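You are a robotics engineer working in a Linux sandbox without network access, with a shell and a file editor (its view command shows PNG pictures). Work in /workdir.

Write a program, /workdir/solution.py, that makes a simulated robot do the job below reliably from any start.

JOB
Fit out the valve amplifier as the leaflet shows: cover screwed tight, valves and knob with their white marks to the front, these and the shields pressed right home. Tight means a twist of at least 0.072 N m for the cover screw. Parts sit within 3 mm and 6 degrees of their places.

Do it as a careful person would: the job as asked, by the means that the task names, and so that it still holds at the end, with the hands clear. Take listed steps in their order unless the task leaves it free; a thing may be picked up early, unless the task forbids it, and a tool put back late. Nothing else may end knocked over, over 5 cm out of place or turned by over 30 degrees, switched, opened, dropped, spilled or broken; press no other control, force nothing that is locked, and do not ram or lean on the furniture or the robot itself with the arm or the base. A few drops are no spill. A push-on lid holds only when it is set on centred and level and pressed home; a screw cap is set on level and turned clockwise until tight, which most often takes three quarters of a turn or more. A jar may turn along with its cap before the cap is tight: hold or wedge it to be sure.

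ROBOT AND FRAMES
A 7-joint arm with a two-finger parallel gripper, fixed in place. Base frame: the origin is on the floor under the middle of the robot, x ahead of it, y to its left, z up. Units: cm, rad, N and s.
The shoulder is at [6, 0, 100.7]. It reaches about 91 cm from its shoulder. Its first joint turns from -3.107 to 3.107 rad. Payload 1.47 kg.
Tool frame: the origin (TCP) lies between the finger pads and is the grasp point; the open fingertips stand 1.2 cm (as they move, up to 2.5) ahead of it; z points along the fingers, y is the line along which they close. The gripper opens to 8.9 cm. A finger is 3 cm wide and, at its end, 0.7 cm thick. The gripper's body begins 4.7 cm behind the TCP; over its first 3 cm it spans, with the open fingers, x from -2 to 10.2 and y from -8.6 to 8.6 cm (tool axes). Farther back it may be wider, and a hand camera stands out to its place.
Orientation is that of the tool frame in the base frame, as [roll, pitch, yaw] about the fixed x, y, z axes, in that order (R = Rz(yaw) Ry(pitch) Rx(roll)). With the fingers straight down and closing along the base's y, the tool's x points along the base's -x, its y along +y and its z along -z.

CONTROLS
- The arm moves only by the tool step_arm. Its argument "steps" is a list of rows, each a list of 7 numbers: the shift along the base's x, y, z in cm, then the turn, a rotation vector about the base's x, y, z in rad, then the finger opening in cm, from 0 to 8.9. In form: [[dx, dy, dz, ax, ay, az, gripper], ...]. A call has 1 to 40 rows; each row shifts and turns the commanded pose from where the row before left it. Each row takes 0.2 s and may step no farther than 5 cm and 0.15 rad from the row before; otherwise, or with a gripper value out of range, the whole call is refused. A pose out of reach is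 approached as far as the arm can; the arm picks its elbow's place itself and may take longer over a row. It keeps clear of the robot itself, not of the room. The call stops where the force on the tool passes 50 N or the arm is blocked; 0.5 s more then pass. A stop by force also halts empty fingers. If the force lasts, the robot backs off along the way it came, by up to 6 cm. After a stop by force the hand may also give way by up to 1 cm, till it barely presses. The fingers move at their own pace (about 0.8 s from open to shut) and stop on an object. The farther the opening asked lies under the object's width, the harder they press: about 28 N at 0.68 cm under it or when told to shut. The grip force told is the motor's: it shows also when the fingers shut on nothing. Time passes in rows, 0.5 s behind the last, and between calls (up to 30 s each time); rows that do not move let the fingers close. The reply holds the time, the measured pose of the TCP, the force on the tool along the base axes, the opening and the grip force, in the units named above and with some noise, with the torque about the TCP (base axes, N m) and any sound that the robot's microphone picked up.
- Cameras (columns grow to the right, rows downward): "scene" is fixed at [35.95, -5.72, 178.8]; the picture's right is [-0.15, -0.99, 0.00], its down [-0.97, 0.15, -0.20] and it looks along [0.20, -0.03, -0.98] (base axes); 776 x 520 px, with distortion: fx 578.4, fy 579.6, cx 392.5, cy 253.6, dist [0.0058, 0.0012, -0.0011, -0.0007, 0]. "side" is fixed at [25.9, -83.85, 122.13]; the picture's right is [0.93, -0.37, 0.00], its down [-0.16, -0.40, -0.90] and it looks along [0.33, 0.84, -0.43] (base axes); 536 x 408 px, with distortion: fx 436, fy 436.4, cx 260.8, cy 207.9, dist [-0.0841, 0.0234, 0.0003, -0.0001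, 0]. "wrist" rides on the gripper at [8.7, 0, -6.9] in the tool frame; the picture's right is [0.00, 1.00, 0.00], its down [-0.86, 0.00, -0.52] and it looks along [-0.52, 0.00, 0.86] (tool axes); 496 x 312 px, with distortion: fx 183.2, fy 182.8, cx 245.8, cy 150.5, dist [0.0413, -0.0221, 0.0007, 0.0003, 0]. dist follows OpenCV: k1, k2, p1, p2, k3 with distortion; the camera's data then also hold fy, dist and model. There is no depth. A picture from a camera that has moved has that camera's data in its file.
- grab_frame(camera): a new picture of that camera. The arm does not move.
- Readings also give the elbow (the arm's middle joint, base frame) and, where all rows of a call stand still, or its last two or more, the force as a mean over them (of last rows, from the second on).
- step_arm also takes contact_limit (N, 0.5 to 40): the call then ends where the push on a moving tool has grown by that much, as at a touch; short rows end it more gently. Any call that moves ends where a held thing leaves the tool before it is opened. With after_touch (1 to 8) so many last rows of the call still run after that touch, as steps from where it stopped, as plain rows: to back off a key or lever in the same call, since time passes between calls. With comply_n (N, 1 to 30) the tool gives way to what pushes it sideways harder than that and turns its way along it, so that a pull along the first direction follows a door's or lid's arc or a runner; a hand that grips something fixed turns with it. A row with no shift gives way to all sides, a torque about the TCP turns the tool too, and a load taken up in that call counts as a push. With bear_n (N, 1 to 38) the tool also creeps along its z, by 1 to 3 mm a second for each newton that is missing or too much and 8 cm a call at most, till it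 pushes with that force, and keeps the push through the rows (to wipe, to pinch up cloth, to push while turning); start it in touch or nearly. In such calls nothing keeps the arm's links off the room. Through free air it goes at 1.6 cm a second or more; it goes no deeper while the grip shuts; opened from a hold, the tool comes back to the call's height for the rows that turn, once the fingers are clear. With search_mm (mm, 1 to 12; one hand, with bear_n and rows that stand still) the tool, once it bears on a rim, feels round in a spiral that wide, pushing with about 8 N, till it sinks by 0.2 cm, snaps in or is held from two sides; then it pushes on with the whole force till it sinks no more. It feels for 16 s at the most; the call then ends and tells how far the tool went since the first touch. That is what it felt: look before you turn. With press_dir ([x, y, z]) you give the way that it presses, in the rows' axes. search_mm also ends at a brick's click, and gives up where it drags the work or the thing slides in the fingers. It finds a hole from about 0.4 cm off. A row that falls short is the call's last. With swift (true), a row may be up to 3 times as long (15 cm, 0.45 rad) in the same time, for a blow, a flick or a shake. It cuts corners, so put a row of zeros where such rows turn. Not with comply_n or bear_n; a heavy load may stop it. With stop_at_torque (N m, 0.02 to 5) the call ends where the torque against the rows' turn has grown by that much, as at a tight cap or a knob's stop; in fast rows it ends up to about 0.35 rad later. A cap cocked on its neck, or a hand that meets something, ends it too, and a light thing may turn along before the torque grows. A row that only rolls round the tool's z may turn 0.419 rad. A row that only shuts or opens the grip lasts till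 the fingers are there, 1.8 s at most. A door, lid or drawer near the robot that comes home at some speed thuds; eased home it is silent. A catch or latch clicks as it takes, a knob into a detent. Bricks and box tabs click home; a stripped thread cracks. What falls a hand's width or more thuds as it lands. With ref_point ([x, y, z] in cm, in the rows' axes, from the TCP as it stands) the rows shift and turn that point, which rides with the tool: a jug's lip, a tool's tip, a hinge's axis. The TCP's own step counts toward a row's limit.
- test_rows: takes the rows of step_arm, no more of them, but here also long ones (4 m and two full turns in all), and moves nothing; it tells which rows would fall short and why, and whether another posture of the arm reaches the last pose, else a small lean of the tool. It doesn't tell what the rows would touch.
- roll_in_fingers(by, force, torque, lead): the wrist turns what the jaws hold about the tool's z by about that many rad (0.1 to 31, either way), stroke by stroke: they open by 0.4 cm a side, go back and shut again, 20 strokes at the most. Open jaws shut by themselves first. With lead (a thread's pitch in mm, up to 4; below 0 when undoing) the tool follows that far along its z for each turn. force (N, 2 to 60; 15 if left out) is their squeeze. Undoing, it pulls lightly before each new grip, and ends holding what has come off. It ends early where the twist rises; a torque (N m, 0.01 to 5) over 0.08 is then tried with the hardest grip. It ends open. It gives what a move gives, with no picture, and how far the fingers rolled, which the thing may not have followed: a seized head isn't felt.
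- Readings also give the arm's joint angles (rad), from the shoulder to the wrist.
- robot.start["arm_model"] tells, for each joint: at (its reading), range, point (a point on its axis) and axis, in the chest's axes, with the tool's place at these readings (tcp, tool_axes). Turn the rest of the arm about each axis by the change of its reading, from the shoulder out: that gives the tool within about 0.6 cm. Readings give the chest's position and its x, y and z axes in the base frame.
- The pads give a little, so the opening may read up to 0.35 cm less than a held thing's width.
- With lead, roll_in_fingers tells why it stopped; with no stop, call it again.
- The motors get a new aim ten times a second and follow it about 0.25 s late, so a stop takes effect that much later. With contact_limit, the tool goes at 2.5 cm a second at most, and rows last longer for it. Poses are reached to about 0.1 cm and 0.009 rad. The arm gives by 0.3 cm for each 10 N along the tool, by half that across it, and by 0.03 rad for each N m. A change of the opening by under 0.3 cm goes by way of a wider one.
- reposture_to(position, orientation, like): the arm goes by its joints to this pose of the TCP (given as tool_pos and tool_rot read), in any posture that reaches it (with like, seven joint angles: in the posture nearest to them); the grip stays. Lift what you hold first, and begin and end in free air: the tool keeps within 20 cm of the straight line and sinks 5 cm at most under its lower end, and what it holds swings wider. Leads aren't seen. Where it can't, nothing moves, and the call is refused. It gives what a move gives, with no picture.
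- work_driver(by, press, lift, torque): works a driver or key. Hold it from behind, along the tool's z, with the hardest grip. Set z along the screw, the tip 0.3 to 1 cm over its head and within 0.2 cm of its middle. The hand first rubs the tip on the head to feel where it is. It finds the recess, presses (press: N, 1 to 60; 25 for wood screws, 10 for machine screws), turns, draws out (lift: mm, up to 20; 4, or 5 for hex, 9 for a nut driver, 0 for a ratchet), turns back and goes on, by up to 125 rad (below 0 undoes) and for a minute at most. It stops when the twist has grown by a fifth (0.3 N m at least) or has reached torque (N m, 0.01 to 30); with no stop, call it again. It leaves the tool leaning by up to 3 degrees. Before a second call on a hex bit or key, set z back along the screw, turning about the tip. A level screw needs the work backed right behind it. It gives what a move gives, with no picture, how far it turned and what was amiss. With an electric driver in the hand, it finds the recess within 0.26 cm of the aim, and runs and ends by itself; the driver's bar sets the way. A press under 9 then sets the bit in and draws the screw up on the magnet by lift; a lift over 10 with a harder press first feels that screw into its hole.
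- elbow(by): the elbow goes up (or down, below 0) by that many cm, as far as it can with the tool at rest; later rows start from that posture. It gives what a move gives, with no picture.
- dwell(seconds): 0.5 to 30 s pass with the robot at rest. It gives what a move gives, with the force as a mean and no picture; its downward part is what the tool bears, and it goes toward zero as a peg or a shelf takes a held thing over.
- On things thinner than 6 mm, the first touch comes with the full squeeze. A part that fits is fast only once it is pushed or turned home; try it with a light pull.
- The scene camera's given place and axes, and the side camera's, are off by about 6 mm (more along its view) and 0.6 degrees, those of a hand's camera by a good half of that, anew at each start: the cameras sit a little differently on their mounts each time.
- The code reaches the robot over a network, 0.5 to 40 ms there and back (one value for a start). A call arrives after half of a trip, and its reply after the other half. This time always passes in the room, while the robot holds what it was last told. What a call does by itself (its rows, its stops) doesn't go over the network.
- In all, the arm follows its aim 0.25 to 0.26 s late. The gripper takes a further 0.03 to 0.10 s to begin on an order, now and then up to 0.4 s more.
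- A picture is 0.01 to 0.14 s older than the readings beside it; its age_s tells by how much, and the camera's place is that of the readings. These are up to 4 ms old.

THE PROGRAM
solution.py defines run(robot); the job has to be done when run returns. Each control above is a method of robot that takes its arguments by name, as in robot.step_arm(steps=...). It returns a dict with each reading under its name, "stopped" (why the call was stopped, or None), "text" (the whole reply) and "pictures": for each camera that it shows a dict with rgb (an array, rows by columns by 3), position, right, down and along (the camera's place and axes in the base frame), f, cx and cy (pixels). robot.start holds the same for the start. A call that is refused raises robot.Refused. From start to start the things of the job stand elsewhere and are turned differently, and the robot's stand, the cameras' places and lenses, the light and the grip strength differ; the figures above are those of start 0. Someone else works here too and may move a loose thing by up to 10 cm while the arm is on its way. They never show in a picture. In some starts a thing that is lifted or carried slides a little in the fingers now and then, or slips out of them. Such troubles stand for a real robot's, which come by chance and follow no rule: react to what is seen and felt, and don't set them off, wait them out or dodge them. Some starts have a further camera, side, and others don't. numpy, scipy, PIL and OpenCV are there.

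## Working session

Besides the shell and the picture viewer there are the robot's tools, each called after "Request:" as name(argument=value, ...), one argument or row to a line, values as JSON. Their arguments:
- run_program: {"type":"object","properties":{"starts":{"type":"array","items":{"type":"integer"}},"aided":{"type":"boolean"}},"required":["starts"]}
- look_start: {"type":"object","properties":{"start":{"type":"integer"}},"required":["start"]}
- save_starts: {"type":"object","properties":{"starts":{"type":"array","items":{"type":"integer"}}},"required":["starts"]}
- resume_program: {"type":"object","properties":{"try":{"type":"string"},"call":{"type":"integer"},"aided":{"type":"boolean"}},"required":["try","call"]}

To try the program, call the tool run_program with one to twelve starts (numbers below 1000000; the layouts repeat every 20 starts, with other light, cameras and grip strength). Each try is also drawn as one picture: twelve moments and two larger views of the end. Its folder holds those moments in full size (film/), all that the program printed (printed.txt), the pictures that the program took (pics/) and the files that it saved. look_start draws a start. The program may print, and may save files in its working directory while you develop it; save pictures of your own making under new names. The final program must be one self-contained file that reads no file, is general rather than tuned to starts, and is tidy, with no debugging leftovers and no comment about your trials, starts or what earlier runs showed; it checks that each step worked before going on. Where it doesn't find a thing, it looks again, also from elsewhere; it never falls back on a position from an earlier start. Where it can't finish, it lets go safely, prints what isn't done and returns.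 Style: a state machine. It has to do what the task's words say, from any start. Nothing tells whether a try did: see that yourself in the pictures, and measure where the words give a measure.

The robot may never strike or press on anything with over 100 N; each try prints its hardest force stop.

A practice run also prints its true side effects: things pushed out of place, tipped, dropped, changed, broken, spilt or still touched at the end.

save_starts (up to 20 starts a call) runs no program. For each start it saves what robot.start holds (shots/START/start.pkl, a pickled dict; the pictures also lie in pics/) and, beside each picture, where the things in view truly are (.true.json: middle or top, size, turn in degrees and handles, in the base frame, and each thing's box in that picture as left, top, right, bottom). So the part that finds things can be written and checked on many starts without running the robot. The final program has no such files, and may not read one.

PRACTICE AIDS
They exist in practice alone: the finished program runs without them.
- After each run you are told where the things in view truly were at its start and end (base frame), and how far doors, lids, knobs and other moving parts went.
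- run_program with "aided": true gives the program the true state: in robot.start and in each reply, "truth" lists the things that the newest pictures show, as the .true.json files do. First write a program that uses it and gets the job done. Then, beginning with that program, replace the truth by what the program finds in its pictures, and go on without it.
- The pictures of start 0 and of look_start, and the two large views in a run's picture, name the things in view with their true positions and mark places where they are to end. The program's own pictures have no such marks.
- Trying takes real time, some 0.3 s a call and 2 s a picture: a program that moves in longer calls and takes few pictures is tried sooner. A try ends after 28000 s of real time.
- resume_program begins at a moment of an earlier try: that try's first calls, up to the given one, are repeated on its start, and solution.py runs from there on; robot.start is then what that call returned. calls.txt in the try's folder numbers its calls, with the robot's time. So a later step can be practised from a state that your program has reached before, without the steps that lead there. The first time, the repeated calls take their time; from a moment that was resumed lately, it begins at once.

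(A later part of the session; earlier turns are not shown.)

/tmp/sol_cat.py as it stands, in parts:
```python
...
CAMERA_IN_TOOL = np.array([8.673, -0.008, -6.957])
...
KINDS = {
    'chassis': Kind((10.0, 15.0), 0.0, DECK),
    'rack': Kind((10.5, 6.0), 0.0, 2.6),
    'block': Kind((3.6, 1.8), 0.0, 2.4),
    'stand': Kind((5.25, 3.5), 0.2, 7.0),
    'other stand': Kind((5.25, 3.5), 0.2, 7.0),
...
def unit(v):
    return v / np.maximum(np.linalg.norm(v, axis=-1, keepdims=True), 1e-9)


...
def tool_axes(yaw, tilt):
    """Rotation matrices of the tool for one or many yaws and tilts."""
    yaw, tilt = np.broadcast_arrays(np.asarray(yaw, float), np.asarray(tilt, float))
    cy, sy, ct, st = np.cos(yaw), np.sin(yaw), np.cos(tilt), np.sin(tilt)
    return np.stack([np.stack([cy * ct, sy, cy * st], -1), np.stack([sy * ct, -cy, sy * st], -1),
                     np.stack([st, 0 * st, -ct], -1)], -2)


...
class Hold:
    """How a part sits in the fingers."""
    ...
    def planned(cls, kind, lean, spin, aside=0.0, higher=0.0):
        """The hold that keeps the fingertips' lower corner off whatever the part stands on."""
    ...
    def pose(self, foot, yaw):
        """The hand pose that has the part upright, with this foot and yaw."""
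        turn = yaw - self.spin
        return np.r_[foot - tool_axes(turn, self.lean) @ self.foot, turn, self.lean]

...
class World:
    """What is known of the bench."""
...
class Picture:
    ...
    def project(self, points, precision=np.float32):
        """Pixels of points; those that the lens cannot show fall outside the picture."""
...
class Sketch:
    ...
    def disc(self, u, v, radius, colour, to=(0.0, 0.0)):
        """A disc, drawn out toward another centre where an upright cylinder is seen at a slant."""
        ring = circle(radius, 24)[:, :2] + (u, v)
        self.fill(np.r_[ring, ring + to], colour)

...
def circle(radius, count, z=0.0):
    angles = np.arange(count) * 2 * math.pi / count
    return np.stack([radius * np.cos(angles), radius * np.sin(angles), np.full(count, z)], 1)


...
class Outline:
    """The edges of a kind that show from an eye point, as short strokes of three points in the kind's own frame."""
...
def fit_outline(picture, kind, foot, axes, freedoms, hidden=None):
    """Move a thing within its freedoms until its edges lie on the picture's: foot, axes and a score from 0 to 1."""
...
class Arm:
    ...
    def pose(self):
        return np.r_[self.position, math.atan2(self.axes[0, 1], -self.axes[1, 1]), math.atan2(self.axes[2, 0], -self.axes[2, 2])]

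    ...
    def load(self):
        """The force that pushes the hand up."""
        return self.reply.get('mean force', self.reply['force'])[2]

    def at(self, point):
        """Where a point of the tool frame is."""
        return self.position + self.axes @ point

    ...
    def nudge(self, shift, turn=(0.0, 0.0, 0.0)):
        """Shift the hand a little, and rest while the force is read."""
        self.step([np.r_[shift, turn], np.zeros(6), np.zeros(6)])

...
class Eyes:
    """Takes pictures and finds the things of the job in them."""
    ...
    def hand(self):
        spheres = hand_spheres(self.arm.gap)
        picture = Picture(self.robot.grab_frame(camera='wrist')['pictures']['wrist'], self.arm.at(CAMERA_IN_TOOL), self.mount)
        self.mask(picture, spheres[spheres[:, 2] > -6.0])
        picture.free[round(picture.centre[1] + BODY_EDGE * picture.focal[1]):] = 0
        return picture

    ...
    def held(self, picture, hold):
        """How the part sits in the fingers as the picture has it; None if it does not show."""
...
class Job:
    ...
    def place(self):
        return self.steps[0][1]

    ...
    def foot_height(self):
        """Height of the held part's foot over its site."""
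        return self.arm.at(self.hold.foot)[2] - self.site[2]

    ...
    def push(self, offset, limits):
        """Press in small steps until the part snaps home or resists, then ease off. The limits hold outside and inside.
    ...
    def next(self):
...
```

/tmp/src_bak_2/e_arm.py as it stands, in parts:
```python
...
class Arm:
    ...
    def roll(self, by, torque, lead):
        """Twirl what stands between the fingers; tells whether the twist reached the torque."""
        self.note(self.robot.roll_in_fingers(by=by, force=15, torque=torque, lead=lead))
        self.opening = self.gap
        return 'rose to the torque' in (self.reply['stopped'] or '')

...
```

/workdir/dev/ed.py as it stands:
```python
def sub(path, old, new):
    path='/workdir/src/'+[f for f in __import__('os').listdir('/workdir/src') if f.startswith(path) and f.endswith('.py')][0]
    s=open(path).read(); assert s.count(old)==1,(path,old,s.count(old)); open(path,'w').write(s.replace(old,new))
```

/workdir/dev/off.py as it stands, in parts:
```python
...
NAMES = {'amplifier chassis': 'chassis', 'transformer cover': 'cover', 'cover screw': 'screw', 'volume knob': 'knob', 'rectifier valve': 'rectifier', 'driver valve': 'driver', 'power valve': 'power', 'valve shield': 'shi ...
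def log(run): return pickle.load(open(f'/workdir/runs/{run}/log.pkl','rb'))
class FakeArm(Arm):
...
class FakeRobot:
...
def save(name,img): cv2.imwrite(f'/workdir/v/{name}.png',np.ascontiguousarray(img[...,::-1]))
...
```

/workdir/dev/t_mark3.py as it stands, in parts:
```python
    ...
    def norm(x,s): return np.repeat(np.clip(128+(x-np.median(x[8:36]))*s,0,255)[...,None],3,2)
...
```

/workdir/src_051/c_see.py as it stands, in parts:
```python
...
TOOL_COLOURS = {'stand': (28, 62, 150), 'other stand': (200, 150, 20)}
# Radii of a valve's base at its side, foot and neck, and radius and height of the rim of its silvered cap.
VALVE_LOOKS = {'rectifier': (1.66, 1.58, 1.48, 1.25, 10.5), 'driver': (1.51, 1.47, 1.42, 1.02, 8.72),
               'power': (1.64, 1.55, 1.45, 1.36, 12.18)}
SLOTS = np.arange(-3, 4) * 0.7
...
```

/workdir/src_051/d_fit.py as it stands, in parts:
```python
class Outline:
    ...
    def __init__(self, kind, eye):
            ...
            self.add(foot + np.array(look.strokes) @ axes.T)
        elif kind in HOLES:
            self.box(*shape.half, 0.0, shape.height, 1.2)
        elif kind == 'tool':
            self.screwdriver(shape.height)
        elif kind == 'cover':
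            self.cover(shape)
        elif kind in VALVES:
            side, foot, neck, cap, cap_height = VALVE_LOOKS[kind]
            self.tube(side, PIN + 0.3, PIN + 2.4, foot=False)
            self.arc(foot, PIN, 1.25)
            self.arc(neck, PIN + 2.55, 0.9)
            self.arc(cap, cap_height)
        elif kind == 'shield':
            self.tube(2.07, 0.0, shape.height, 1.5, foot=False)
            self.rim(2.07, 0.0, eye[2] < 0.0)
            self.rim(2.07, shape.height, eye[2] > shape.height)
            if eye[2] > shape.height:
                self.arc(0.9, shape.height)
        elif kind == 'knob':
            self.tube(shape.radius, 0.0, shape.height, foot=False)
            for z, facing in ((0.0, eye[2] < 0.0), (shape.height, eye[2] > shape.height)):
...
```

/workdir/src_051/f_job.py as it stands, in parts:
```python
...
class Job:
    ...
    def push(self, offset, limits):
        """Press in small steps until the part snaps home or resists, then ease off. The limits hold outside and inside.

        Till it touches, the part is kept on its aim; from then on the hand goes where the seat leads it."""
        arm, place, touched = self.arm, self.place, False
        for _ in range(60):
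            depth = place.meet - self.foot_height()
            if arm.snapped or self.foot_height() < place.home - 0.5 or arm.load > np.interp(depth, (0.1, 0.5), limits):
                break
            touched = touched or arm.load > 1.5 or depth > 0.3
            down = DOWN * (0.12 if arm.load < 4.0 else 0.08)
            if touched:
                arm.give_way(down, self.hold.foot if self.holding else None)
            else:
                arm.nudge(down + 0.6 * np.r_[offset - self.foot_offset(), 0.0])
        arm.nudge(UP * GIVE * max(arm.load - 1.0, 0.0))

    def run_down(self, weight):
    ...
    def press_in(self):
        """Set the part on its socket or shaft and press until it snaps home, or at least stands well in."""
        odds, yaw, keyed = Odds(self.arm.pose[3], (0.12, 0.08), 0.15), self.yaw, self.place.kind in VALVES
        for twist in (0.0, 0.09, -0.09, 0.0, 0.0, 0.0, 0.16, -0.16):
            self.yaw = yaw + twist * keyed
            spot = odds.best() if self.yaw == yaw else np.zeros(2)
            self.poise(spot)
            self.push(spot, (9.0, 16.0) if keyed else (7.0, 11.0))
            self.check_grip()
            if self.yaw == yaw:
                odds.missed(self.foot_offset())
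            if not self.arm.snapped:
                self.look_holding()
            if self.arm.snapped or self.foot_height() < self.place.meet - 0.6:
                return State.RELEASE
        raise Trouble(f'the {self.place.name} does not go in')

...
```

```bash
cd /workdir; cat > dev/t32.py <<'E'
exec(open('/workdir/dev/off.py').read())
import json
D=[e for e in pickle.load(open('/tmp/inhand.pkl','rb')) if e['hold']['kind'] in ('power','rectifier')]
def truth_of(e,arm,h0):
    kind=h0.kind; H=KINDS[kind].height
    c=arm.at(h0.foot+h0.axes()[:,2]*H/2)
    x=min((x for x in e['truth'] if NAMES.get(x['name'])==kind),key=lambda x:math.dist(x['centre'],c),default=None)
    return x and ((np.array(x['centre'])-c)@(arm.axes@tool_axes(0.0,h0.lean).T), x['tilt'])
def cands(arm,picture,hold,starts=(0.0,-1.3,-2.6)):
    kind=hold.kind
    foot, axes, across = arm.at(hold.foot), arm.axes @ hold.axes(), arm.axes[:, 1]
    along = np.cross(across, axes[:, 2])
    freedoms = np.array([np.r_[0.6 * along, 0, 0, 0], np.r_[0.8 * axes[:, 2], 0, 0, 0], 0.1 * np.r_[np.cross(across, foot - arm.position), across]])
    return [fit_outline(picture, kind, foot + s*axes[:,2], axes, freedoms) for s in starts], foot, axes
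def pic_entry(run,n,gap,mount):
    d=json.load(open(f'runs/{run}/pics/{n}_wrist.json')); d['rgb']=cv2.imread(f'runs/{run}/pics/{n}_wrist.png')[...,::-1].copy()
    C=np.array([d['right'],d['down'],d['along']]).T
    e0=D[0]; C0=np.array([e0['pic'][k] for k in('right','down','along')]).T; A0=FakeArm(e0).axes
    A=Rotation.from_matrix(C@(A0.T@C0).T).as_matrix()
    p=np.array(d['position'])-A@CAMERA_IN_TOOL
    return dict(pic=d,cam='wrist',mount=mount,reply={'finger_gap':gap,'joint angles':[0]*7,'tool_pos':p,'tool_rot':Rotation.from_matrix(A).as_euler('xyz')})
def eyes_of(e):
    arm=FakeArm(e); eyes=Eyes(FakeRobot(e),arm,World()); eyes.mount=e['mount']; return arm,eyes,eyes.hand()
if __name__=='__main__':
    bad=0
    for e in D:
        if e['state']!='carry': continue
        arm,eyes,P=eyes_of(e); h0=Hold(**e['bias'][1]); t=truth_of(e,arm,h0)
        fits,foot,axes=cands(arm,P,h0)
        dz=[(f[0]-foot)@axes[:,2] for f in fits]; sc=[f[2] for f in fits]
        ok=[abs(z-t[0][2])<0.35 for z in dz]
        good=max([s for s,o in zip(sc,ok) if o],default=0); wrong=max([s for s,o in zip(sc,ok) if not o],default=0)
        if good-wrong<0.08 or t[0][2]<-0.8: print(e['run'],e['n'],h0.kind,'true',t[0],t[1],'dz',np.array(dz),'sc',np.array(sc))
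    mount=log('052_start1000')['log'][-1]['mount']; print(mount)
    for n in (467,470,472,499):
        e=pic_entry('051_start1000',n,4.57,mount); arm,eyes,P=eyes_of(e); h0=Hold.planned('power',arm.pose[4] if n==467 else lean,0.5); lean=h0.lean
        fits,foot,axes=cands(arm,P,h0); print(n,arm.pose,[np.round((f[0]-foot)@axes,2) for f in fits],np.array([f[2] for f in fits]))
E
python3 dev/t32.py
```

```text
033_start11 250 rectifier true [-0.17  0.01 -0.18] 1 dz [ 0.23 -0.98 -2.16] sc [0.74 0.64 0.63]
033_start11 755 power true [-0.07 -0.   -0.21] 1 dz [-0.01 -1.83 -2.24] sc [0.69 0.66 0.69]
033_start11 844 power true [-0.23  0.03 -0.22] 2 dz [ 0.25 -1.99 -2.02] sc [0.68 0.59 0.59]
033_start11 846 power true [-0.18 -0.04 -0.21] 7 dz [ 0.29 -0.7  -2.17] sc [0.72 0.6  0.6 ]
033_start11 848 power true [-0.15  0.01 -0.21] 8 dz [ 0.02 -1.98 -2.07] sc [0.67 0.6  0.6 ]
033_start11 973 power true [-0.04  0.05 -0.17] 4 dz [ 0.29 -0.65 -2.23] sc [0.68 0.63 0.61]
033_start11 1086 power true [-0.04 -0.01 -0.53] 3 dz [ 0.12 -0.88 -2.56] sc [0.65 0.62 0.61]
033_start11 1088 power true [-0.03 -0.05 -0.51] 7 dz [ 0.05 -0.75 -2.33] sc [0.64 0.63 0.61]
033_start11 1182 power true [-0.19  0.02 -0.46] 6 dz [-0.3  -0.97 -2.39] sc [0.61 0.6  0.62]
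033_start11 1306 power true [-0.17  0.01 -0.39] 1 dz [-0.28 -0.8  -2.15] sc [0.63 0.64 0.6 ]
033_start11 1415 power true [-0.23  0.04 -0.47] 1 dz [-0.25 -0.65 -2.25] sc [0.67 0.65 0.61]
033_start11 1531 power true [-0.3   0.06 -0.41] 3 dz [ 0.25 -2.17 -2.22] sc [0.64 0.61 0.61]
033_start11 1642 power true [-0.42  0.02 -0.37] 2 dz [ 0.03 -2.1  -2.2 ] sc [0.63 0.6  0.6 ]
033_start3 307 rectifier true [-0.02 -0.02 -0.07] 0 dz [ 0.16 -1.82 -1.95] sc [0.78 0.73 0.71]
035_start0 192 rectifier true [ 0.11 -0.02  0.2 ] 1 dz [ 0.04 -1.79 -1.86] sc [0.78 0.71 0.7 ]
035_start13 179 rectifier true [-0.03 -0.02 -0.16] 0 dz [ 0.17 -1.85 -1.9 ] sc [0.8  0.73 0.73]
035_start2 382 power true [ 0.06 -0.03  0.12] 0 dz [-0.   -1.94 -1.95] sc [0.77 0.7  0.7 ]
035_start3 203 rectifier true [-0.04  0.04  0.01] 1 dz [ 0.01 -0.38 -1.85] sc [0.77 0.75 0.7 ]
035_start4 471 power true [-0.09 -0.02  0.05] 0 dz [-0.26 -0.39 -1.98] sc [0.75 0.75 0.66]
035_start4 517 power true [-0.12  0.04  0.1 ] 0 dz [-0.04 -0.39 -1.98] sc [0.74 0.69 0.63]
036_start14 519 rectifier true [-0.05  0.01  0.04] 0 dz [ 0.09 -0.39 -2.03] sc [0.8  0.77 0.72]
036_start15 185 rectifier true [ 0.06 -0.04 -0.06] 0 dz [ 0.1  -0.38 -2.08] sc [0.78 0.75 0.71]
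036_start15 442 power true [-0.1   0.04 -1.02] 0 dz [-0.91 -1.19 -2.79] sc [0.7  0.72 0.68]
036_start15 444 power true [-0.1  -0.06 -1.05] 1 dz [-0.91 -1.09 -2.84] sc [0.72 0.72 0.66]
036_start18 383 power true [-0.    0.06  0.15] 0 dz [ 0.01 -0.41 -2.23] sc [0.79 0.76 0.67]
036_start5 378 power true [-0.13  0.02 -1.05] 0 dz [-0.67 -0.99 -2.9 ] sc [0.73 0.75 0.66]
036_start5 380 power true [-0.07 -0.02 -1.1 ] 0 dz [-0.67 -1.01 -2.83] sc [0.74 0.75 0.65]
036_start5 424 power true [-0.05 -0.04 -1.4 ] 1 dz [-0.76 -1.42 -3.28] sc [0.65 0.71 0.7 ]
036_start5 426 power true [-0.11 -0.06 -1.41] 3 dz [-0.66 -1.54 -3.27] sc [0.6  0.71 0.66]
036_start5 428 power true [-0.08  0.02 -1.46] 1 dz [-0.32 -1.51 -3.24] sc [0.62 0.72 0.62]
036_start6 175 rectifier true [ 0.1  -0.03 -0.04] 0 dz [ 0.04 -0.39 -1.93] sc [0.81 0.73 0.67]
036_start9 203 rectifier true [-0.    0.02  0.04] 0 dz [ 0.11 -0.41 -2.  ] sc [0.81 0.76 0.7 ]
036_start9 463 power true [0.05 0.03 0.06] 1 dz [-0.09 -1.96 -2.  ] sc [0.77 0.71 0.71]
038_start10 439 power true [-0.06 -0.02 -0.03] 1 dz [-0.23 -2.02 -2.16] sc [0.63 0.6  0.6 ]
038_start108 180 rectifier true [ 0.02  0.02 -0.03] 0 dz [ 0.04 -1.92 -1.97] sc [0.77 0.7  0.7 ]
038_start111 387 power true [-0.2  -0.03  0.03] 1 dz [-0.12 -2.1  -2.22] sc [0.77 0.69 0.73]
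038_start12 171 rectifier true [ 0.06  0.01 -0.  ] 1 dz [ 0.09 -1.94 -2.01] sc [0.79 0.72 0.72]
038_start12 396 power true [ 0.04 -0.01 -0.75] 0 dz [-0.72 -0.9  -2.77] sc [0.7  0.72 0.68]
038_start12 398 power true [-0.02  0.04 -0.81] 1 dz [-0.53 -0.89 -2.77] sc [0.71 0.71 0.65]
038_start12 441 power true [-0.07 -0.07 -0.03] 1 dz [ 0.01 -1.97 -2.29] sc [0.77 0.66 0.69]
038_start133 201 rectifier true [ 0.09  0.02 -0.4 ] 0 dz [-0.25 -1.77 -2.47] sc [0.75 0.73 0.73]
038_start133 415 power true [-0.01  0.   -0.23] 0 dz [-0.18 -0.46 -2.19] sc [0.7  0.69 0.65]
038_start14 497 power true [-0.05 -0.02  0.04] 0 dz [-0.02 -0.51 -2.04] sc [0.77 0.73 0.7 ]
038_start19 378 power true [ 0.02 -0.   -0.01] 1 dz [ 0.03 -0.39 -2.02] sc [0.75 0.69 0.64]
038_start19 421 power true [-0.02  0.04 -0.01] 0 dz [ 0.04 -1.98 -2.  ] sc [0.73 0.66 0.66]
038_start3 196 rectifier true [ 0.03  0.04 -0.05] 0 dz [ 0.11 -0.38 -1.9 ] sc [0.77 0.75 0.71]
038_start3 423 power true [ 0.02 -0.05 -0.32] 0 dz [-0.3  -0.4  -2.31] sc [0.77 0.76 0.7 ]
038_start3 467 power true [-0.01  0.03 -0.04] 1 dz [-0.12 -1.93 -2.31] sc [0.74 0.64 0.71]
038_start7 369 power true [-0.   -0.01 -0.02] 0 dz [ 0.1  -1.93 -1.96] sc [0.75 0.69 0.69]
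038_start7 416 power true [-0.    0.14 -1.75] 2 dz [-0.27 -1.86 -1.88] sc [0.62 0.67 0.67]
038_start7 418 power true [ 0.01  0.12 -1.73] 3 dz [-0.3  -1.82 -1.85] sc [0.61 0.69 0.68]
038_start7 420 power true [-0.01  0.08 -1.78] 2 dz [-0.54 -1.82 -1.88] sc [0.6  0.66 0.66]
038_start7 552 power true [ 0.17 -0.   -1.69] 2 dz [-0.46 -1.75 -1.77] sc [0.63 0.67 0.67]
038_start7 688 power true [ 0.21  0.04 -1.73] 1 dz [-0.74 -1.69 -1.73] sc [0.64 0.7  0.7 ]
039_start140 192 rectifier true [0.08 0.02 0.08] 0 dz [ 0.2  -1.99 -2.03] sc [0.78 0.72 0.72]
039_start140 400 power true [-0.01  0.03  0.16] 0 dz [-0.03 -0.42 -1.94] sc [0.77 0.74 0.65]
039_start140 447 power true [ 0.09 -0.01  0.17] 0 dz [-0.17 -1.95 -2.28] sc [0.75 0.66 0.68]
039_start145 387 power true [ 0.05 -0.02 -0.34] 0 dz [-0.28 -0.48 -2.34] sc [0.77 0.77 0.7 ]
039_start146 452 power true [-0.01  0.06  0.08] 0 dz [ 0.03 -2.2  -2.26] sc [0.74 0.68 0.69]
039_start147 194 rectifier true [ 0.12 -0.05  0.07] 0 dz [ 0.07 -0.37 -2.07] sc [0.76 0.72 0.72]
039_start147 403 power true [-0.08  0.05  0.06] 0 dz [-0.13 -0.39 -2.04] sc [0.75 0.73 0.65]
039_start147 451 power true [0.01 0.03 0.11] 0 dz [-0.12 -1.94 -2.28] sc [0.71 0.63 0.65]
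039_start148 176 rectifier true [-0.02 -0.   -0.05] 0 dz [ 0.07 -1.9  -1.97] sc [0.77 0.69 0.7 ]
039_start148 383 power true [0.05 0.04 0.  ] 0 dz [-0.08 -0.42 -2.03] sc [0.74 0.68 0.65]
039_start150 442 power true [-0.02 -0.02 -0.06] 0 dz [ 0.01 -1.99 -2.16] sc [0.7  0.64 0.64]
039_start151 387 power true [-0.15 -0.03  0.05] 0 dz [-0.04 -1.78 -2.22] sc [0.74 0.68 0.73]
039_start151 430 power true [-0.09  0.04 -0.  ] 0 dz [-0.08 -0.6  -2.19] sc [0.7  0.66 0.71]
039_start151 432 power true [-0.1   0.01 -0.02] 4 dz [-0.03 -0.59 -2.09] sc [0.71 0.7  0.64]
046_start160 266 rectifier true [ 0.03 -0.    0.04] 0 dz [ 0.15 -0.38 -2.05] sc [0.81 0.78 0.64]
046_start163 196 rectifier true [ 0.12  0.02 -0.37] 1 dz [-0.35 -0.69 -2.48] sc [0.79 0.78 0.72]
046_start165 132 rectifier true [0.11 0.02 0.08] 0 dz [ 0.01 -1.78 -1.88] sc [0.77 0.69 0.7 ]
046_start166 255 rectifier true [ 0.03 -0.    0.11] 0 dz [ 0.13 -0.37 -2.04] sc [0.77 0.76 0.71]
046_start168 130 rectifier true [ 0.1  -0.01  0.02] 1 dz [ 0.12 -0.38 -1.93] sc [0.8  0.76 0.69]
046_start172 222 rectifier true [ 0.02 -0.01 -0.93] 1 dz [-0.84 -0.9  -3.11] sc [0.77 0.77 0.63]
046_start172 224 rectifier true [ 0.04 -0.01 -0.87] 1 dz [-0.8  -0.89 -2.83] sc [0.79 0.79 0.68]
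047_start12 166 rectifier true [ 0.01 -0.05 -0.03] 0 dz [ 0.09 -0.38 -1.97] sc [0.79 0.75 0.7 ]
047_start12 373 power true [-0.05  0.02 -0.01] 0 dz [-0.03 -0.4  -2.03] sc [0.8  0.78 0.69]
047_start140 173 rectifier true [ 0.07 -0.01  0.2 ] 0 dz [ 0.19 -1.96 -2.01] sc [0.78 0.73 0.73]
047_start140 448 power true [0.03 0.03 0.3 ] 0 dz [-0.06 -1.96 -2.  ] sc [0.76 0.67 0.67]
047_start150 597 power true [ 0.06 -0.03 -0.47] 1 dz [-0.55 -0.56 -2.48] sc [0.73 0.73 0.68]
047_start212 299 rectifier true [ 0.19  0.04 -0.03] 0 dz [ 0.08 -0.4  -1.97] sc [0.79 0.75 0.72]
047_start215 384 power true [-0.09 -0.04 -0.69] 0 dz [-0.63 -0.72 -2.67] sc [0.72 0.72 0.67]
047_start215 430 power true [-0.04  0.05  0.02] 0 dz [-0.05 -0.39 -2.74] sc [0.78 0.75 0.65]
047_start218 471 power true [-0.07 -0.01 -0.13] 0 dz [-0.18 -1.94 -1.99] sc [0.7  0.62 0.62]
049_start160 562 rectifier true [ 0.11 -0.01 -1.07] 1 dz [-0.69 -1.17 -2.68] sc [0.77 0.76 0.67]
049_start160 564 rectifier true [ 0.03  0.01 -1.08] 2 dz [-0.83 -0.91 -2.62] sc [0.8 0.8 0.7]
049_start166 205 rectifier true [ 0.01 -0.05 -0.03] 0 dz [ 0.   -0.37 -2.05] sc [0.77 0.77 0.7 ]
052_start1005 187 rectifier true [ 0.12  0.01 -0.05] 1 dz [-0.06 -1.84 -1.91] sc [0.79 0.72 0.72]
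[-0.08 -0.01  0.46 -0.   -0.    0.  ]
467 [69.17 24.12 83.43 -2.28 -0.12] [array([-0.18,  0.1 , -0.14]), array([-0.71,  0.39, -0.97]), array([-1.3 ,  0.71, -2.24])] [0.62 0.59 0.66]
470 [53.5   3.53 90.27 -2.62 -0.13] [array([-0.04,  0.02,  0.14]), array([-0.55,  0.3 , -2.11]), array([-1.22,  0.67, -2.23])] [0.72 0.61 0.66]
472 [52.76  3.42 92.5  -2.5  -0.04] [array([-0.13,  0.07, -0.04]), array([ 0.21, -0.12, -1.97]), array([ 0.2 , -0.11, -1.98])] [0.71 0.63 0.63]
499 [52.74  3.2  88.45 -2.47 -0.05] [array([-1.04,  0.57, -0.54]), array([-1.15,  0.63, -0.86]), array([-0.51,  0.28, -2.12])] [0.6  0.54 0.56]
```

```bash
cd /workdir; cat > dev/t33.py <<'E'
exec(open('/workdir/dev/t32.py').read().split("if __name__")[0])
A=pickle.load(open('/tmp/inhand.pkl','rb'))
sel=[('047_start12',373),('038_start7',416),('036_start5',424),('047_start12',166),('049_start160',562)]
es=[next(e for e in A if (e['run'],e['n'])==s) for s in sel]+[next(e for e in A if e['hold']['kind']=='driver' and e['run'].startswith('047'))]
ims=[]
for e in es:
    arm,eyes,P=eyes_of(e); h0=Hold(**e['bias'][1]); t=truth_of(e,arm,h0); kind=h0.kind
    axes=arm.axes@h0.axes(); foot=arm.at(h0.foot)+axes[:,2]*t[0][2]
    x0,y0,S=176,100,3
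    im=cv2.resize((255*(P.rgb[y0:312,x0:316]/255.)**0.6).astype(np.uint8),None,fx=S,fy=S,interpolation=cv2.INTER_CUBIC)
    for st in Outline(kind,(P.place-foot)@axes).strokes:
        p=(P.project(foot+st[1]@axes.T)-(x0,y0)+0.5)*S; cv2.circle(im,tuple(map(int,p)),1,(0,255,0),-1)
    for z in range(4,13):
        p=(P.project(foot+axes[:,2]*z)-(x0,y0)+0.5)*S; cv2.putText(im,f'-{z}',tuple(map(int,p)),0,0.35,(255,255,0),1)
    ims.append(im)
save('a',np.vstack([np.hstack(ims[:3]),np.hstack(ims[3:])]))
E
python3 dev/t33.py
```

```text
(no output)
```

View /workdir/v/a.png

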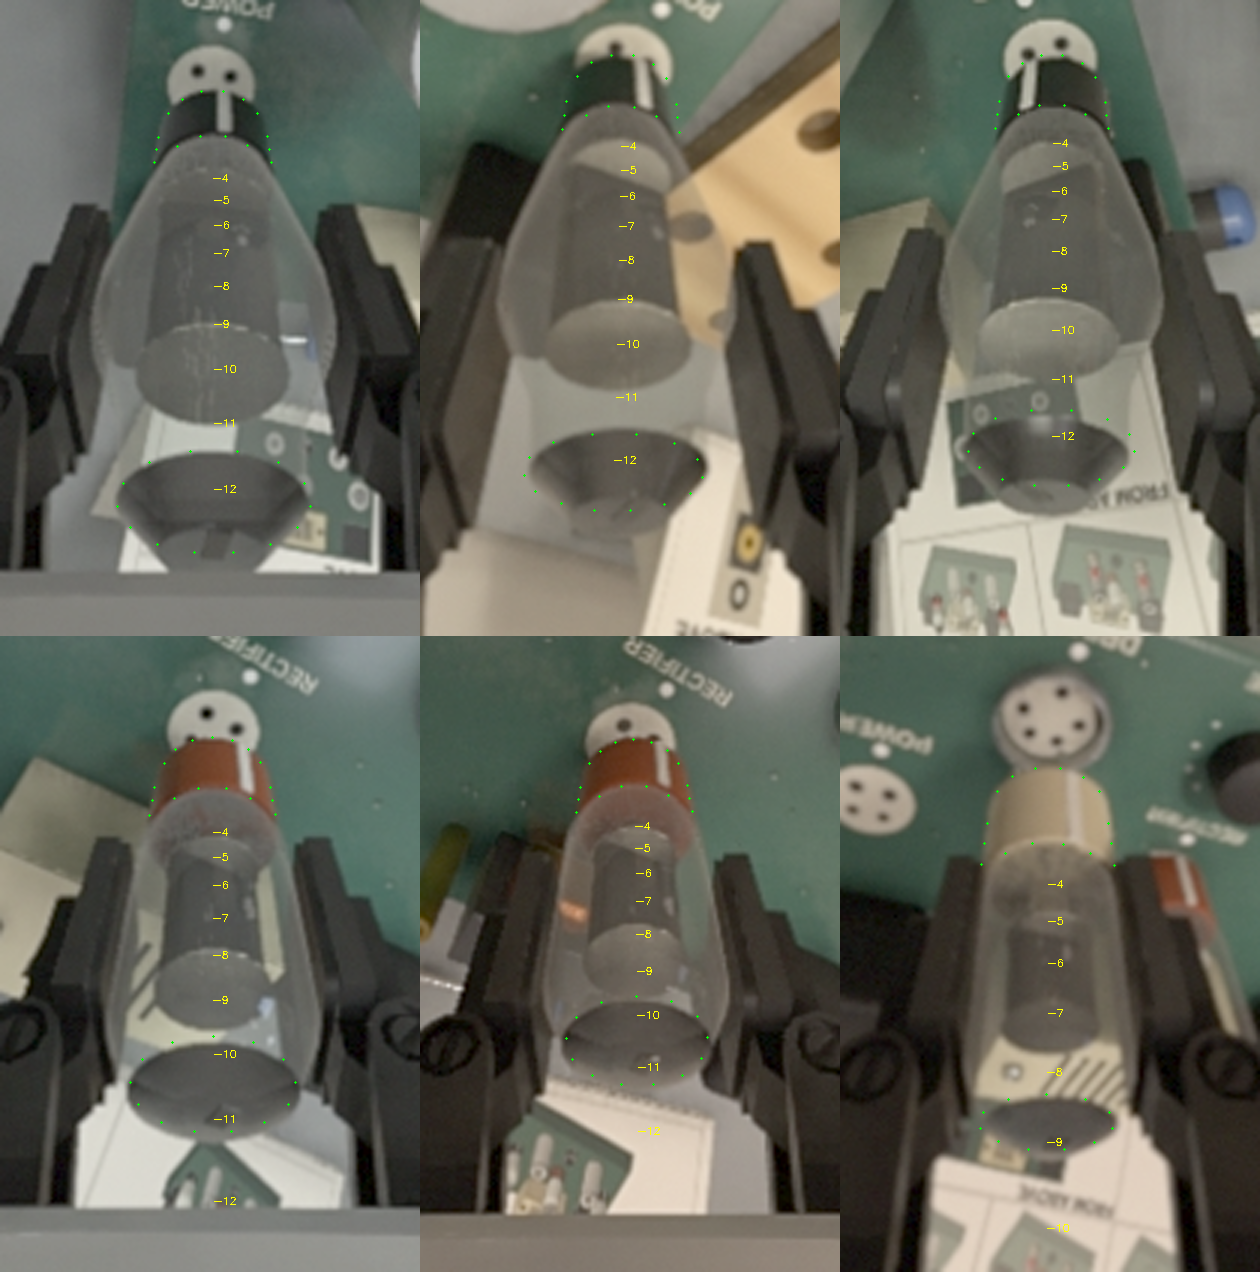

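```bash
cd /workdir; cat > dev/t34.py <<'E'
exec(open('/workdir/dev/t32.py').read().split("if __name__")[0])
A=[e for e in pickle.load(open('/tmp/inhand.pkl','rb')) if e['state']=='carry']
def ring(P,foot,axes,r,z):
    a=np.linspace(0,2*np.pi,48,endpoint=False); pts=foot+np.stack([r*np.cos(a),r*np.sin(a),0*a+z],1)@axes.T
    px=P.project(pts[None]); t=unit(np.roll(px[0],-1,0)-np.roll(px[0],1,0))
    sx,sy=(cv2.remap(i,px,None,cv2.INTER_LINEAR)[0] for i in P.slopes)
    c=np.linalg.norm(sx*t[:,1:]-sy*t[:,:1],axis=1); return c/(c+0.05)
for kind,z0 in (('power',10.1),('rectifier',8.7),('driver',7.1)):
    rs=np.arange(0.7,1.7,0.04); zs=z0+np.arange(-0.6,0.61,0.05); acc=0;n=0
    for e in [e for e in A if e['hold']['kind']==kind][::2]:
        arm,eyes,P=eyes_of(e); h0=Hold(**e['bias'][1]); t=truth_of(e,arm,h0)
        if t[1]>1: continue
        fits,foot,axes=cands(arm,P,h0,(t[0][2],)); foot,axes,_=fits[0]
        acc=acc+np.array([[ring(P,foot,axes,r,z) for z in zs] for r in rs]); n+=1
    acc/=n; m=acc.mean(2); i,j=np.unravel_index(m.argmax(),m.shape); print(kind,n,rs[i],zs[j],m.max(),np.median(m)); print(acc[i,j][::3])
E
python3 dev/t34.py
```

```text
power 51 1.3800000000000006 10.1 0.6154813 0.2977871
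[0.67 0.68 0.61 0.57 0.52 0.61 0.62 0.64 0.65 0.62 0.6  0.63 0.64 0.58 0.57 0.63]
rectifier 35 1.1000000000000003 8.65 0.6953971 0.3942001
[0.71 0.78 0.76 0.7  0.67 0.67 0.78 0.8  0.78 0.74 0.73 0.71 0.65 0.56 0.54 0.6 ]
driver 70 0.9000000000000001 7.2 0.59668887 0.39631912
[0.68 0.65 0.62 0.52 0.52 0.54 0.66 0.71 0.69 0.66 0.61 0.61 0.54 0.52 0.47 0.57]
```

```bash
cd /workdir; cat > dev/t35.py <<'E'
exec(open('/workdir/dev/t32.py').read().split("if __name__")[0])
A=[e for e in pickle.load(open('/tmp/inhand.pkl','rb')) if e['state']=='carry' and e['hold']['kind'] in VALVES]
R={k:[] for k in VALVES}
for e in A:
    arm,eyes,P=eyes_of(e); h0=Hold(**e['bias'][1]); t=truth_of(e,arm,h0); H=KINDS[h0.kind].height
    fits,foot,axes=cands(arm,P,h0)
    dz=[(f[0]-foot)@axes[:,2] for f in fits]; sc=[f[2] for f in fits]
    ok=[abs(z-t[0][2])<0.8 for z in dz]
    good=max([s for s,o in zip(sc,ok) if o],default=0); wrong=max([s for s,o in zip(sc,ok) if not o],default=0)
    seen=eyes.held(P,h0)
    c=(seen.foot+seen.axes()[:,2]*H/2-h0.foot-h0.axes()[:,2]*H/2)@tool_axes(0.0,h0.lean).T
    up=(arm.axes@seen.axes())[:,2]
    R[h0.kind].append((good-wrong,*(c-t[0])[[0,2]],math.degrees(math.acos(min(up[2],1)))-t[1]))
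for k,r in R.items():
    r=np.array(r); print(k,len(r),'margin',np.percentile(r[:,0],[0,2,10,50]),'dx',np.percentile(r[:,1],[0,5,50,95,100]),'dz',np.percentile(r[:,2],[0,5,50,95,100]),'tilt',np.percentile(r[:,3],[0,5,50,95,100]))
mount=log('052_start1000')['log'][-1]['mount']
for n in (467,470,472,499):
    e=pic_entry('051_start1000',n,4.57,mount); arm,eyes,P=eyes_of(e); h0=Hold.planned('power',arm.pose[4] if n==467 else lean,0.5); lean=h0.lean
    fits,foot,axes=cands(arm,P,h0); print(n,[np.round((f[0]-foot)@axes,2) for f in fits],np.array([f[2] for f in fits]))
E
python3 dev/t35.py; python3 - <<'E'
exec(open('dev/ed.py').read())
sub('c','''# Radii of a valve's base at its side, foot and neck, and radius and height of the rim of its silvered cap.
VALVE_LOOKS = {'rectifier': (1.66, 1.58, 1.48, 1.25, 10.5), 'driver': (1.51, 1.47, 1.42, 1.02, 8.72),
               'power': (1.64, 1.55, 1.45, 1.36, 12.18)}''','''# Radii of a valve's base at its side, foot and neck; radius and height of its silvered cap's rim, and of the disc under that.
VALVE_LOOKS = {'rectifier': (1.66, 1.58, 1.48, (1.25, 10.5), (1.1, 8.65)), 'driver': (1.51, 1.47, 1.42, (1.02, 8.72), (0.9, 7.2)),
               'power': (1.64, 1.55, 1.45, (1.36, 12.18), (1.38, 10.1))}''')
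sub('d','''            side, foot, neck, cap, cap_height = VALVE_LOOKS[kind]''','''            side, foot, neck, cap, disc = VALVE_LOOKS[kind]''')
sub('d','''            self.arc(cap, cap_height)
''','''            self.arc(*cap)
            if math.dist(eye, UP * disc[1]) < 14.0:     # it shows only from close by
                self.arc(*disc)
''')
E
python3 dev/t35.py
```

```text
rectifier 70 margin [0.01 0.04 0.06 0.11] dx [-0.1  -0.07  0.04  0.15  0.31] dz [-0.16 -0.07  0.09  0.25  0.4 ] tilt [-0.96 -0.83  0.27  1.09  1.57]
driver 145 margin [0.06 0.09 0.11 0.17] dx [-0.41 -0.18 -0.05  0.08  0.18] dz [-0.38 -0.14  0.02  0.23  0.33] tilt [-2.51 -0.71  0.43  1.4   4.33]
power 115 margin [-0.02  0.    0.04  0.09] dx [-0.41 -0.18 -0.    0.21  0.4 ] dz [-0.42 -0.24  0.    0.39  0.64] tilt [-5.53 -0.88  0.25  1.54 10.44]
467 [array([-0.18,  0.1 , -0.14]), array([-0.71,  0.39, -0.97]), array([-1.3 ,  0.71, -2.24])] [0.62 0.59 0.66]
470 [array([-0.04,  0.02,  0.14]), array([-0.55,  0.3 , -2.11]), array([-1.22,  0.67, -2.23])] [0.72 0.61 0.66]
472 [array([-0.13,  0.07, -0.04]), array([ 0.21, -0.12, -1.97]), array([ 0.2 , -0.11, -1.98])] [0.71 0.63 0.63]
499 [array([-1.04,  0.57, -0.54]), array([-1.15,  0.63, -0.86]), array([-0.51,  0.28, -2.12])] [0.6  0.54 0.56]
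rectifier 70 margin [0.04 0.08 0.1  0.14] dx [-0.1  -0.08  0.01  0.15  0.31] dz [-0.16 -0.07  0.07  0.3   0.39] tilt [-1.02 -0.88  0.21  0.9   1.5 ]
driver 145 margin [0.09 0.09 0.13 0.2 ] dx [-0.22 -0.16 -0.05  0.06  0.11] dz [-0.23 -0.12  0.02  0.21  0.35] tilt [-2.51 -0.62  0.38  0.94  1.97]
power 115 margin [0.02 0.04 0.12 0.17] dx [-0.11 -0.08  0.    0.1   0.28] dz [-0.32 -0.17  0.02  0.16  0.27] tilt [-1.42 -0.83  0.23  0.82  2.15]
467 [array([-0.16,  0.09, -0.03]), array([-1.38,  0.76, -1.95]), array([-1.3 ,  0.71, -2.23])] [0.71 0.56 0.57]
470 [array([-0.  ,  0.  ,  0.04]), array([-0.54,  0.3 , -2.12]), array([-1.19,  0.65, -2.21])] [0.71 0.53 0.57]
472 [array([-0.17,  0.09, -0.02]), array([ 0.2 , -0.11, -1.97]), array([ 0.19, -0.1 , -2.01])] [0.71 0.54 0.54]
499 [array([-0.26,  0.14, -0.02]), array([-0.5 ,  0.27, -2.07]), array([-0.5 ,  0.27, -2.12])] [0.66 0.48 0.48]
```

```bash
cd /workdir; python3 - <<'E'
exec(open('dev/ed.py').read())
sub('f','''        Till it touches, the part is kept on its aim; from then on the hand goes where the seat leads it."""''','''        Till it touches, the part is kept on its aim; from then on the hand goes where the seat leads it.
        Tells whether it bore on anything."""''')
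sub('f','''        arm.nudge(UP * GIVE * max(arm.load - 1.0, 0.0))
''','''        load = arm.load
        arm.nudge(UP * GIVE * max(load - 1.0, 0.0))
        return load > 1.5
''')
sub('f','''            self.push(spot, (9.0, 16.0) if keyed else (7.0, 11.0))''','''            borne = self.push(spot, (9.0, 16.0) if keyed else (7.0, 11.0))''')
sub('f','''            if self.arm.snapped or self.foot_height() < self.place.meet - 0.6:''','''            if self.arm.snapped or (borne and self.foot_height() < self.place.meet - 0.6):''')
E
grep -vE '^      #' runs/052_start1000/trace.txt | sed -n 20,140p | cut -c1-230; grep -E '^      #' runs/052_start1000/trace.txt | sed -n 8,40p | cut -c1-200
```

```text
#22 t=55.5 set_down cover
#34 t=70.3 release cover
#36 t=72.8 check cover
   RESULT cover [60.39 -8.05 78.85] s=0.00 err [-0.01 -0.05  0.05] yaw 0.1 tilt 0
#37 t=72.8 locate right screw
    screw [ 61.61 -40.31  74.65] s=0.69 err [ 0.01 -0.01  0.05] yaw 0.0 tilt 0
   hold [0. 0. 4.] lean 0.0 spin 10.0
#42 t=79.0 approach right screw
    screw [ 61.72 -40.24  74.65] s=0.70 err [0.12 0.06 0.05] yaw 0.0 tilt 0
#44 t=81.7 grasp right screw
   hold [-0.04 -0.    3.9 ] lean 0.0 spin 10.0
#49 t=87.9 carry right screw
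   hold [-0.04 -0.    3.9 ] lean 0.0 spin 10.0
   in hand screw [ 60.4  -11.91  86.03] s=0.00 err [-0.1  -0.01  0.13] yaw 0.0 tilt 0
   fit chassis [53.79 -8.05 73.05] s=0.70 err [-0.01 -0.05  0.05] yaw -0.1 tilt 0
#51 t=93.6 feel_in right screw
#54 t=99.4 release right screw
#56 t=101.5 check right screw
   RESULT screw [ 60.4  -11.95  82.95] s=0.00 err [-0.   -0.05  0.05] yaw 0.0 tilt 0
   RESULT cover [60.39 -8.05 78.85] s=0.00 err [-0.01 -0.05  0.05] yaw 0.1 tilt 0
#57 t=101.5 locate left screw
    screw [ 62.7  -36.89  74.65] s=0.75 err [0.1  0.01 0.05] yaw 0.0 tilt 0
   hold [0. 0. 4.] lean 0.0 spin -70.0
#59 t=104.1 approach left screw
    screw [ 62.54 -36.77  74.65] s=0.64 err [-0.06  0.13  0.05] yaw 0.0 tilt 0
#61 t=106.9 grasp left screw
   hold [-0.09 -0.    3.97] lean 0.0 spin -70.0
#68 t=114.5 carry left screw
carry: the screw is not in the fingers
#69 t=118.2 recover left screw
#71 t=121.1 seek left screw
  SEEK lost [ 55.44 -29.58  85.72] spots [array([ 55.58, -29.45,  73.05]), array([ 55.44, -29.58,  73.05]), array([ 66.19, -47.42,  73.05])] true [[55.9, -29.8, 73.3], [60.4, -11.9, 83.9]]
#73 t=124.2 inspect left screw
  INSPECT spot [ 55.58 -29.45  73.05] 1.35 -> lying screw [ 54.35 -27.97  73.05] yaw 93 s=3.5 err [-1.55  1.83  0.07] tilt 81 yaw -142.0 cpu 3.0
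   hold [ 0.47 -0.    3.76] lean -40.0 spin 180.0
#84 t=151.3 grasp left screw
grasp: the hand touched something on its way to the lying screw
#86 t=156.0 recover left screw
#89 t=162.4 seek left screw
  SEEK lost [ 54.35 -27.97  73.05] spots [array([ 55.58, -29.45,  73.05]), array([ 54.35, -27.97,  73.05]), array([69.22, -4.65, 73.05])] true [[55.9, -29.8, 73.3], [60.4, -11.9, 83.9]]
#91 t=165.7 inspect left screw
  INSPECT spot [ 55.58 -29.45  73.05] 1.35 -> lying screw [ 54.23 -28.52  73.05] yaw 74 s=2.4 err [-1.67  1.28  0.07] tilt 81 yaw -142.0 cpu 0.4
#99 t=181.0 inspect left screw
  INSPECT spot [ 54.35 -27.97  73.05] 2.7 -> lying screw [ 51.84 -28.27  74.85] yaw 37 s=4.2 err [-4.06  1.53  1.87] tilt 81 yaw -142.0 cpu 4.4
#109 t=195.2 drag left screw
#113 t=217.1 inspect left screw
  INSPECT spot [ 53.85 -26.77  74.85] 3.5 -> lying screw [ 56.11 -27.41  73.05] yaw 28 s=3.4 err [0.21 2.39 0.07] tilt 81 yaw -142.0 cpu 1.0
   hold [-0.93  0.    3.06] lean 22.0 spin 0.0
#122 t=237.2 grasp left screw
grasp: the hand touched something on its way to the lying screw
#124 t=241.7 recover left screw
#127 t=247.7 seek left screw
  SEEK lost [ 56.11 -27.41  73.05] spots [array([ 55.12, -26.38,  74.85]), array([ 56.11, -27.41,  73.05]), array([ 57.69, -26.71,  73.05]), array([ 55.9 , -29.83,  73.05])] true [[55.9, -29.8, 73.3], [60.4, -11.9, 83.9]]
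#130 t=254.4 inspect left screw
  INSPECT spot [ 55.12 -26.38  74.85] 1.35 -> lying screw [ 54.52 -26.53  74.85] yaw 32 s=3.6 err [-1.38  3.27  1.87] tilt 81 yaw -142.0 cpu 3.5
#138 t=270.7 drag left screw
#144 t=294.6 inspect left screw
  INSPECT spot [ 56.63 -25.2   74.85] 3.5 -> lying screw [ 58.02 -25.73  73.05] yaw 4 s=3.2 err [2.12 4.07 0.07] tilt 81 yaw -142.0 cpu 8.2
#152 t=307.8 drag left screw
drag: the hand touched something on its way to the lying screw
#155 t=323.5 recover left screw
#158 t=329.9 seek left screw
  SEEK lost [ 58.02 -25.73  73.05] spots [array([ 58.66, -26.1 ,  73.05]), array([ 58.02, -25.73,  73.05]), array([ 55.74, -29.64,  73.05]), array([ 48.7 , -40.68,  73.05]), array([ 51.45, -42.95,  73.05])] true [[55.9, -29.8, 73.
#162 t=337.5 inspect left screw
  INSPECT spot [ 58.66 -26.1   73.05] 1.35 -> lying screw [ 58.87 -26.29  73.05] yaw 10 s=3.9 err [2.97 3.51 0.07] tilt 81 yaw -142.0 cpu 8.6
#170 t=355.6 drag left screw
#175 t=378.9 inspect left screw
  INSPECT spot [ 66.75 -24.88  73.05] 3.5 -> lying screw [ 63.54 -21.94  78.85] yaw 96 s=3.0 err [  3.14 -10.04  -4.73] tilt 0 yaw -95.0 cpu 1.1
inspect: the hand has no room at the lying screw
#183 t=394.5 recover left screw
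#185 t=397.2 seek left screw
  SEEK lost [ 63.54 -21.94  78.85] spots [array([ 57.41, -22.83,  84.05]), array([ 63.54, -21.94,  78.85]), array([ 55.74, -29.64,  73.05])] true [[55.9, -29.8, 73.3], [60.4, -11.9, 83.9]]
#187 t=402.9 inspect left screw
  INSPECT spot [ 57.41 -22.83  84.05] 1.35 -> lying screw [ 57.37 -23.17  78.85] yaw 9 s=2.2 err [1.47 6.63 5.87] tilt 81 yaw -142.0 cpu 0.4
#195 t=418.9 inspect left screw
  INSPECT spot [ 63.54 -21.94  78.85] 2.7 -> lying screw [ 63.05 -20.37  84.05] yaw 93 s=2.5 err [ 2.65 -8.47  0.47] tilt 0 yaw -95.0 cpu 0.5
#203 t=430.7 inspect left screw
  INSPECT spot [ 55.74 -29.64  73.05] 1.35 -> lying screw [ 55.59 -29.95  73.05] yaw -36 s=1.8 err [-0.31 -0.15  0.07] tilt 81 yaw -142.0 cpu 0.4
inspect: the lost screw is not found
#213 t=446.9 recover left screw
#215 t=448.9 seek left screw
  SEEK lost [ 63.54 -21.94  78.85] spots [array([ 57.41, -22.83,  84.05]), array([ 63.54, -21.94,  78.85]), array([ 55.74, -29.64,  73.05]), array([ 48.7 , -40.68,  73.05]), array([ 57.89, -17.97,  84.05])] true [[55.9, -29.8, 73.
#219 t=453.9 inspect left screw
  INSPECT spot [ 57.41 -22.83  84.05] 1.35 -> lying screw [ 58.21 -23.47  73.05] yaw 5 s=2.6 err [2.31 6.33 0.07] tilt 81 yaw -142.0 cpu 0.4
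#227 t=467.2 inspect left screw
  INSPECT spot [ 63.54 -21.94  78.85] 2.7 -> lying screw [ 62.94 -19.21  84.05] yaw 92 s=3.5 err [ 2.54 -7.31  0.47] tilt 0 yaw -95.0 cpu 1.2
   hold [ 0.47 -0.    3.76] lean -40.0 spin 180.0
#236 t=487.3 grasp left screw
grasp: the lying screw is not in the fingers
#239 t=490.5 recover left screw
#242 t=494.1 seek left screw
  SEEK lost [ 62.94 -19.21  84.05] spots [array([ 57.41, -22.83,  84.05]), array([ 62.94, -19.21,  84.05]), array([ 55.74, -29.64,  73.05]), array([ 48.7 , -40.68,  73.05]), array([ 51.45, -42.95,  73.05])] true [[55.9, -29.8, 73.
#244 t=497.1 inspect left screw
  INSPECT spot [ 57.41 -22.83  84.05] 1.35 -> lying screw [ 57.41 -23.02  78.85] yaw -178 s=2.7 err [1.51 6.78 5.87] tilt 81 yaw -142.0 cpu 0.4
#252 t=511.9 inspect left screw
  INSPECT spot [ 62.94 -19.21  84.05] 2.7 -> lying screw [ 62.91 -20.29  84.05] yaw 92 s=2.8 err [ 2.51 -8.39  0.47] tilt 0 yaw -95.0 cpu 0.5
#260 t=524.3 inspect left screw
  INSPECT spot [ 55.74 -29.64  73.05] 1.35 -> lying screw [ 55.79 -29.88  73.05] yaw -37 s=2.6 err [-0.11 -0.08  0.07] tilt 81 yaw -142.0 cpu 0.4
#268 t=538.0 inspect left screw
  INSPECT spot [ 48.7  -40.68  73.05] 1.35 -> lying screw [ 48.67 -41.17  73.05] yaw 130 s=0.8 err [ -7.23 -11.37   0.07] tilt 81 yaw -142.0 cpu 0.4
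#276 t=550.3 inspect left screw
  INSPECT spot [ 51.45 -42.95  73.05] 1.35 -> lying screw [ 49.86 -42.08  73.05] yaw 136 s=0.4 err [ -6.04 -12.28   0.07] tilt 81 yaw -142.0 cpu 0.4
inspect: the lost screw is not found
#286 t=563.2 recover left screw
#288 t=565.8 seek left screw
  SEEK lost [ 62.94 -19.21  84.05] spots [array([ 57.41, -22.83,  84.05]), array([ 62.94, -19.21,  84.05]), array([ 55.74, -29.64,  73.05]), array([ 48.7 , -40.68,  73.05]), array([ 57.89, -17.67,  84.05]), array([ 51.61, -43.15, 
#292 t=572.7 inspect left screw
  INSPECT spot [ 57.41 -22.83  84.05] 1.35 -> lying screw [ 57.14 -24.15  73.05] yaw 139 s=2.5 err [1.24 5.65 0.07] tilt 81 yaw -142.0 cpu 0.4
#300 t=585.8 inspect left screw
  INSPECT spot [ 62.94 -19.21  84.05] 2.7 -> lying screw [ 63.02 -20.14  84.05] yaw 92 s=3.5 err [ 2.62 -8.24  0.47] tilt 0 yaw -95.0 cpu 0.8
   hold [ 0.01 -0.    3.71] lean -30.0 spin 180.0
#312 t=609.1 grasp left screw
grasp: the lying screw is not in the fingers
#317 t=614.0 recover left screw
#320 t=617.8 seek left screw
  SEEK lost [ 63.02 -20.14  84.05] spots [array([ 57.41, -22.83,  84.05]), array([ 63.02, -20.14,  84.05]), array([ 55.74, -29.64,  73.05]), array([69.22, -4.65, 73.05]), array([ 71.05, -10.9 ,  73.05]), array([70.75, -6.48, 73.05
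#322 t=621.9 inspect left screw
  INSPECT spot [ 57.41 -22.83  84.05] 1.35 -> lying screw [ 56.6  -23.08  78.85] yaw 176 s=3.9 err [0.7  6.72 5.87] tilt 81 yaw -142.0 cpu 3.0
   hold [ 1.12 -0.    3.41] lean 13.0 spin 180.0
#333 t=644.2 grasp left screw
grasp: the lying screw is not in the fingers
      #124 step_arm {'contact_limit': 4.0} t=241.7 p=[55.88, -27.63, 77.69] F=[-0.8, -0.7, 0.2] gap=2.24 gf=0.1 ['stopped in row 16: the force on the tool changed by as much as was asked; the commande
      #142 step_arm {'contact_limit': 3.0} t=287.7 p=[54.57, -26.64, 77.47] F=[0.0, -0.7, -0.4] gap=0.0 gf=22.0 ['stopped in row 19: the force on the tool changed by as much as was asked; the commande
      #155 step_arm {'contact_limit': 3.0} t=323.5 p=[58.07, -25.12, 77.44] F=[0.6, -0.2, 0.4] gap=0.0 gf=23.0 ['stopped in row 15: the force on the tool changed by as much as was asked; the commanded
      #173 step_arm {'contact_limit': 3.0} t=371.9 p=[58.82, -26.32, 77.25] F=[0.0, -0.5, 2.0] gap=0.01 gf=22.4 ['stopped in row 16: the force on the tool changed by as much as was asked; the commande
```

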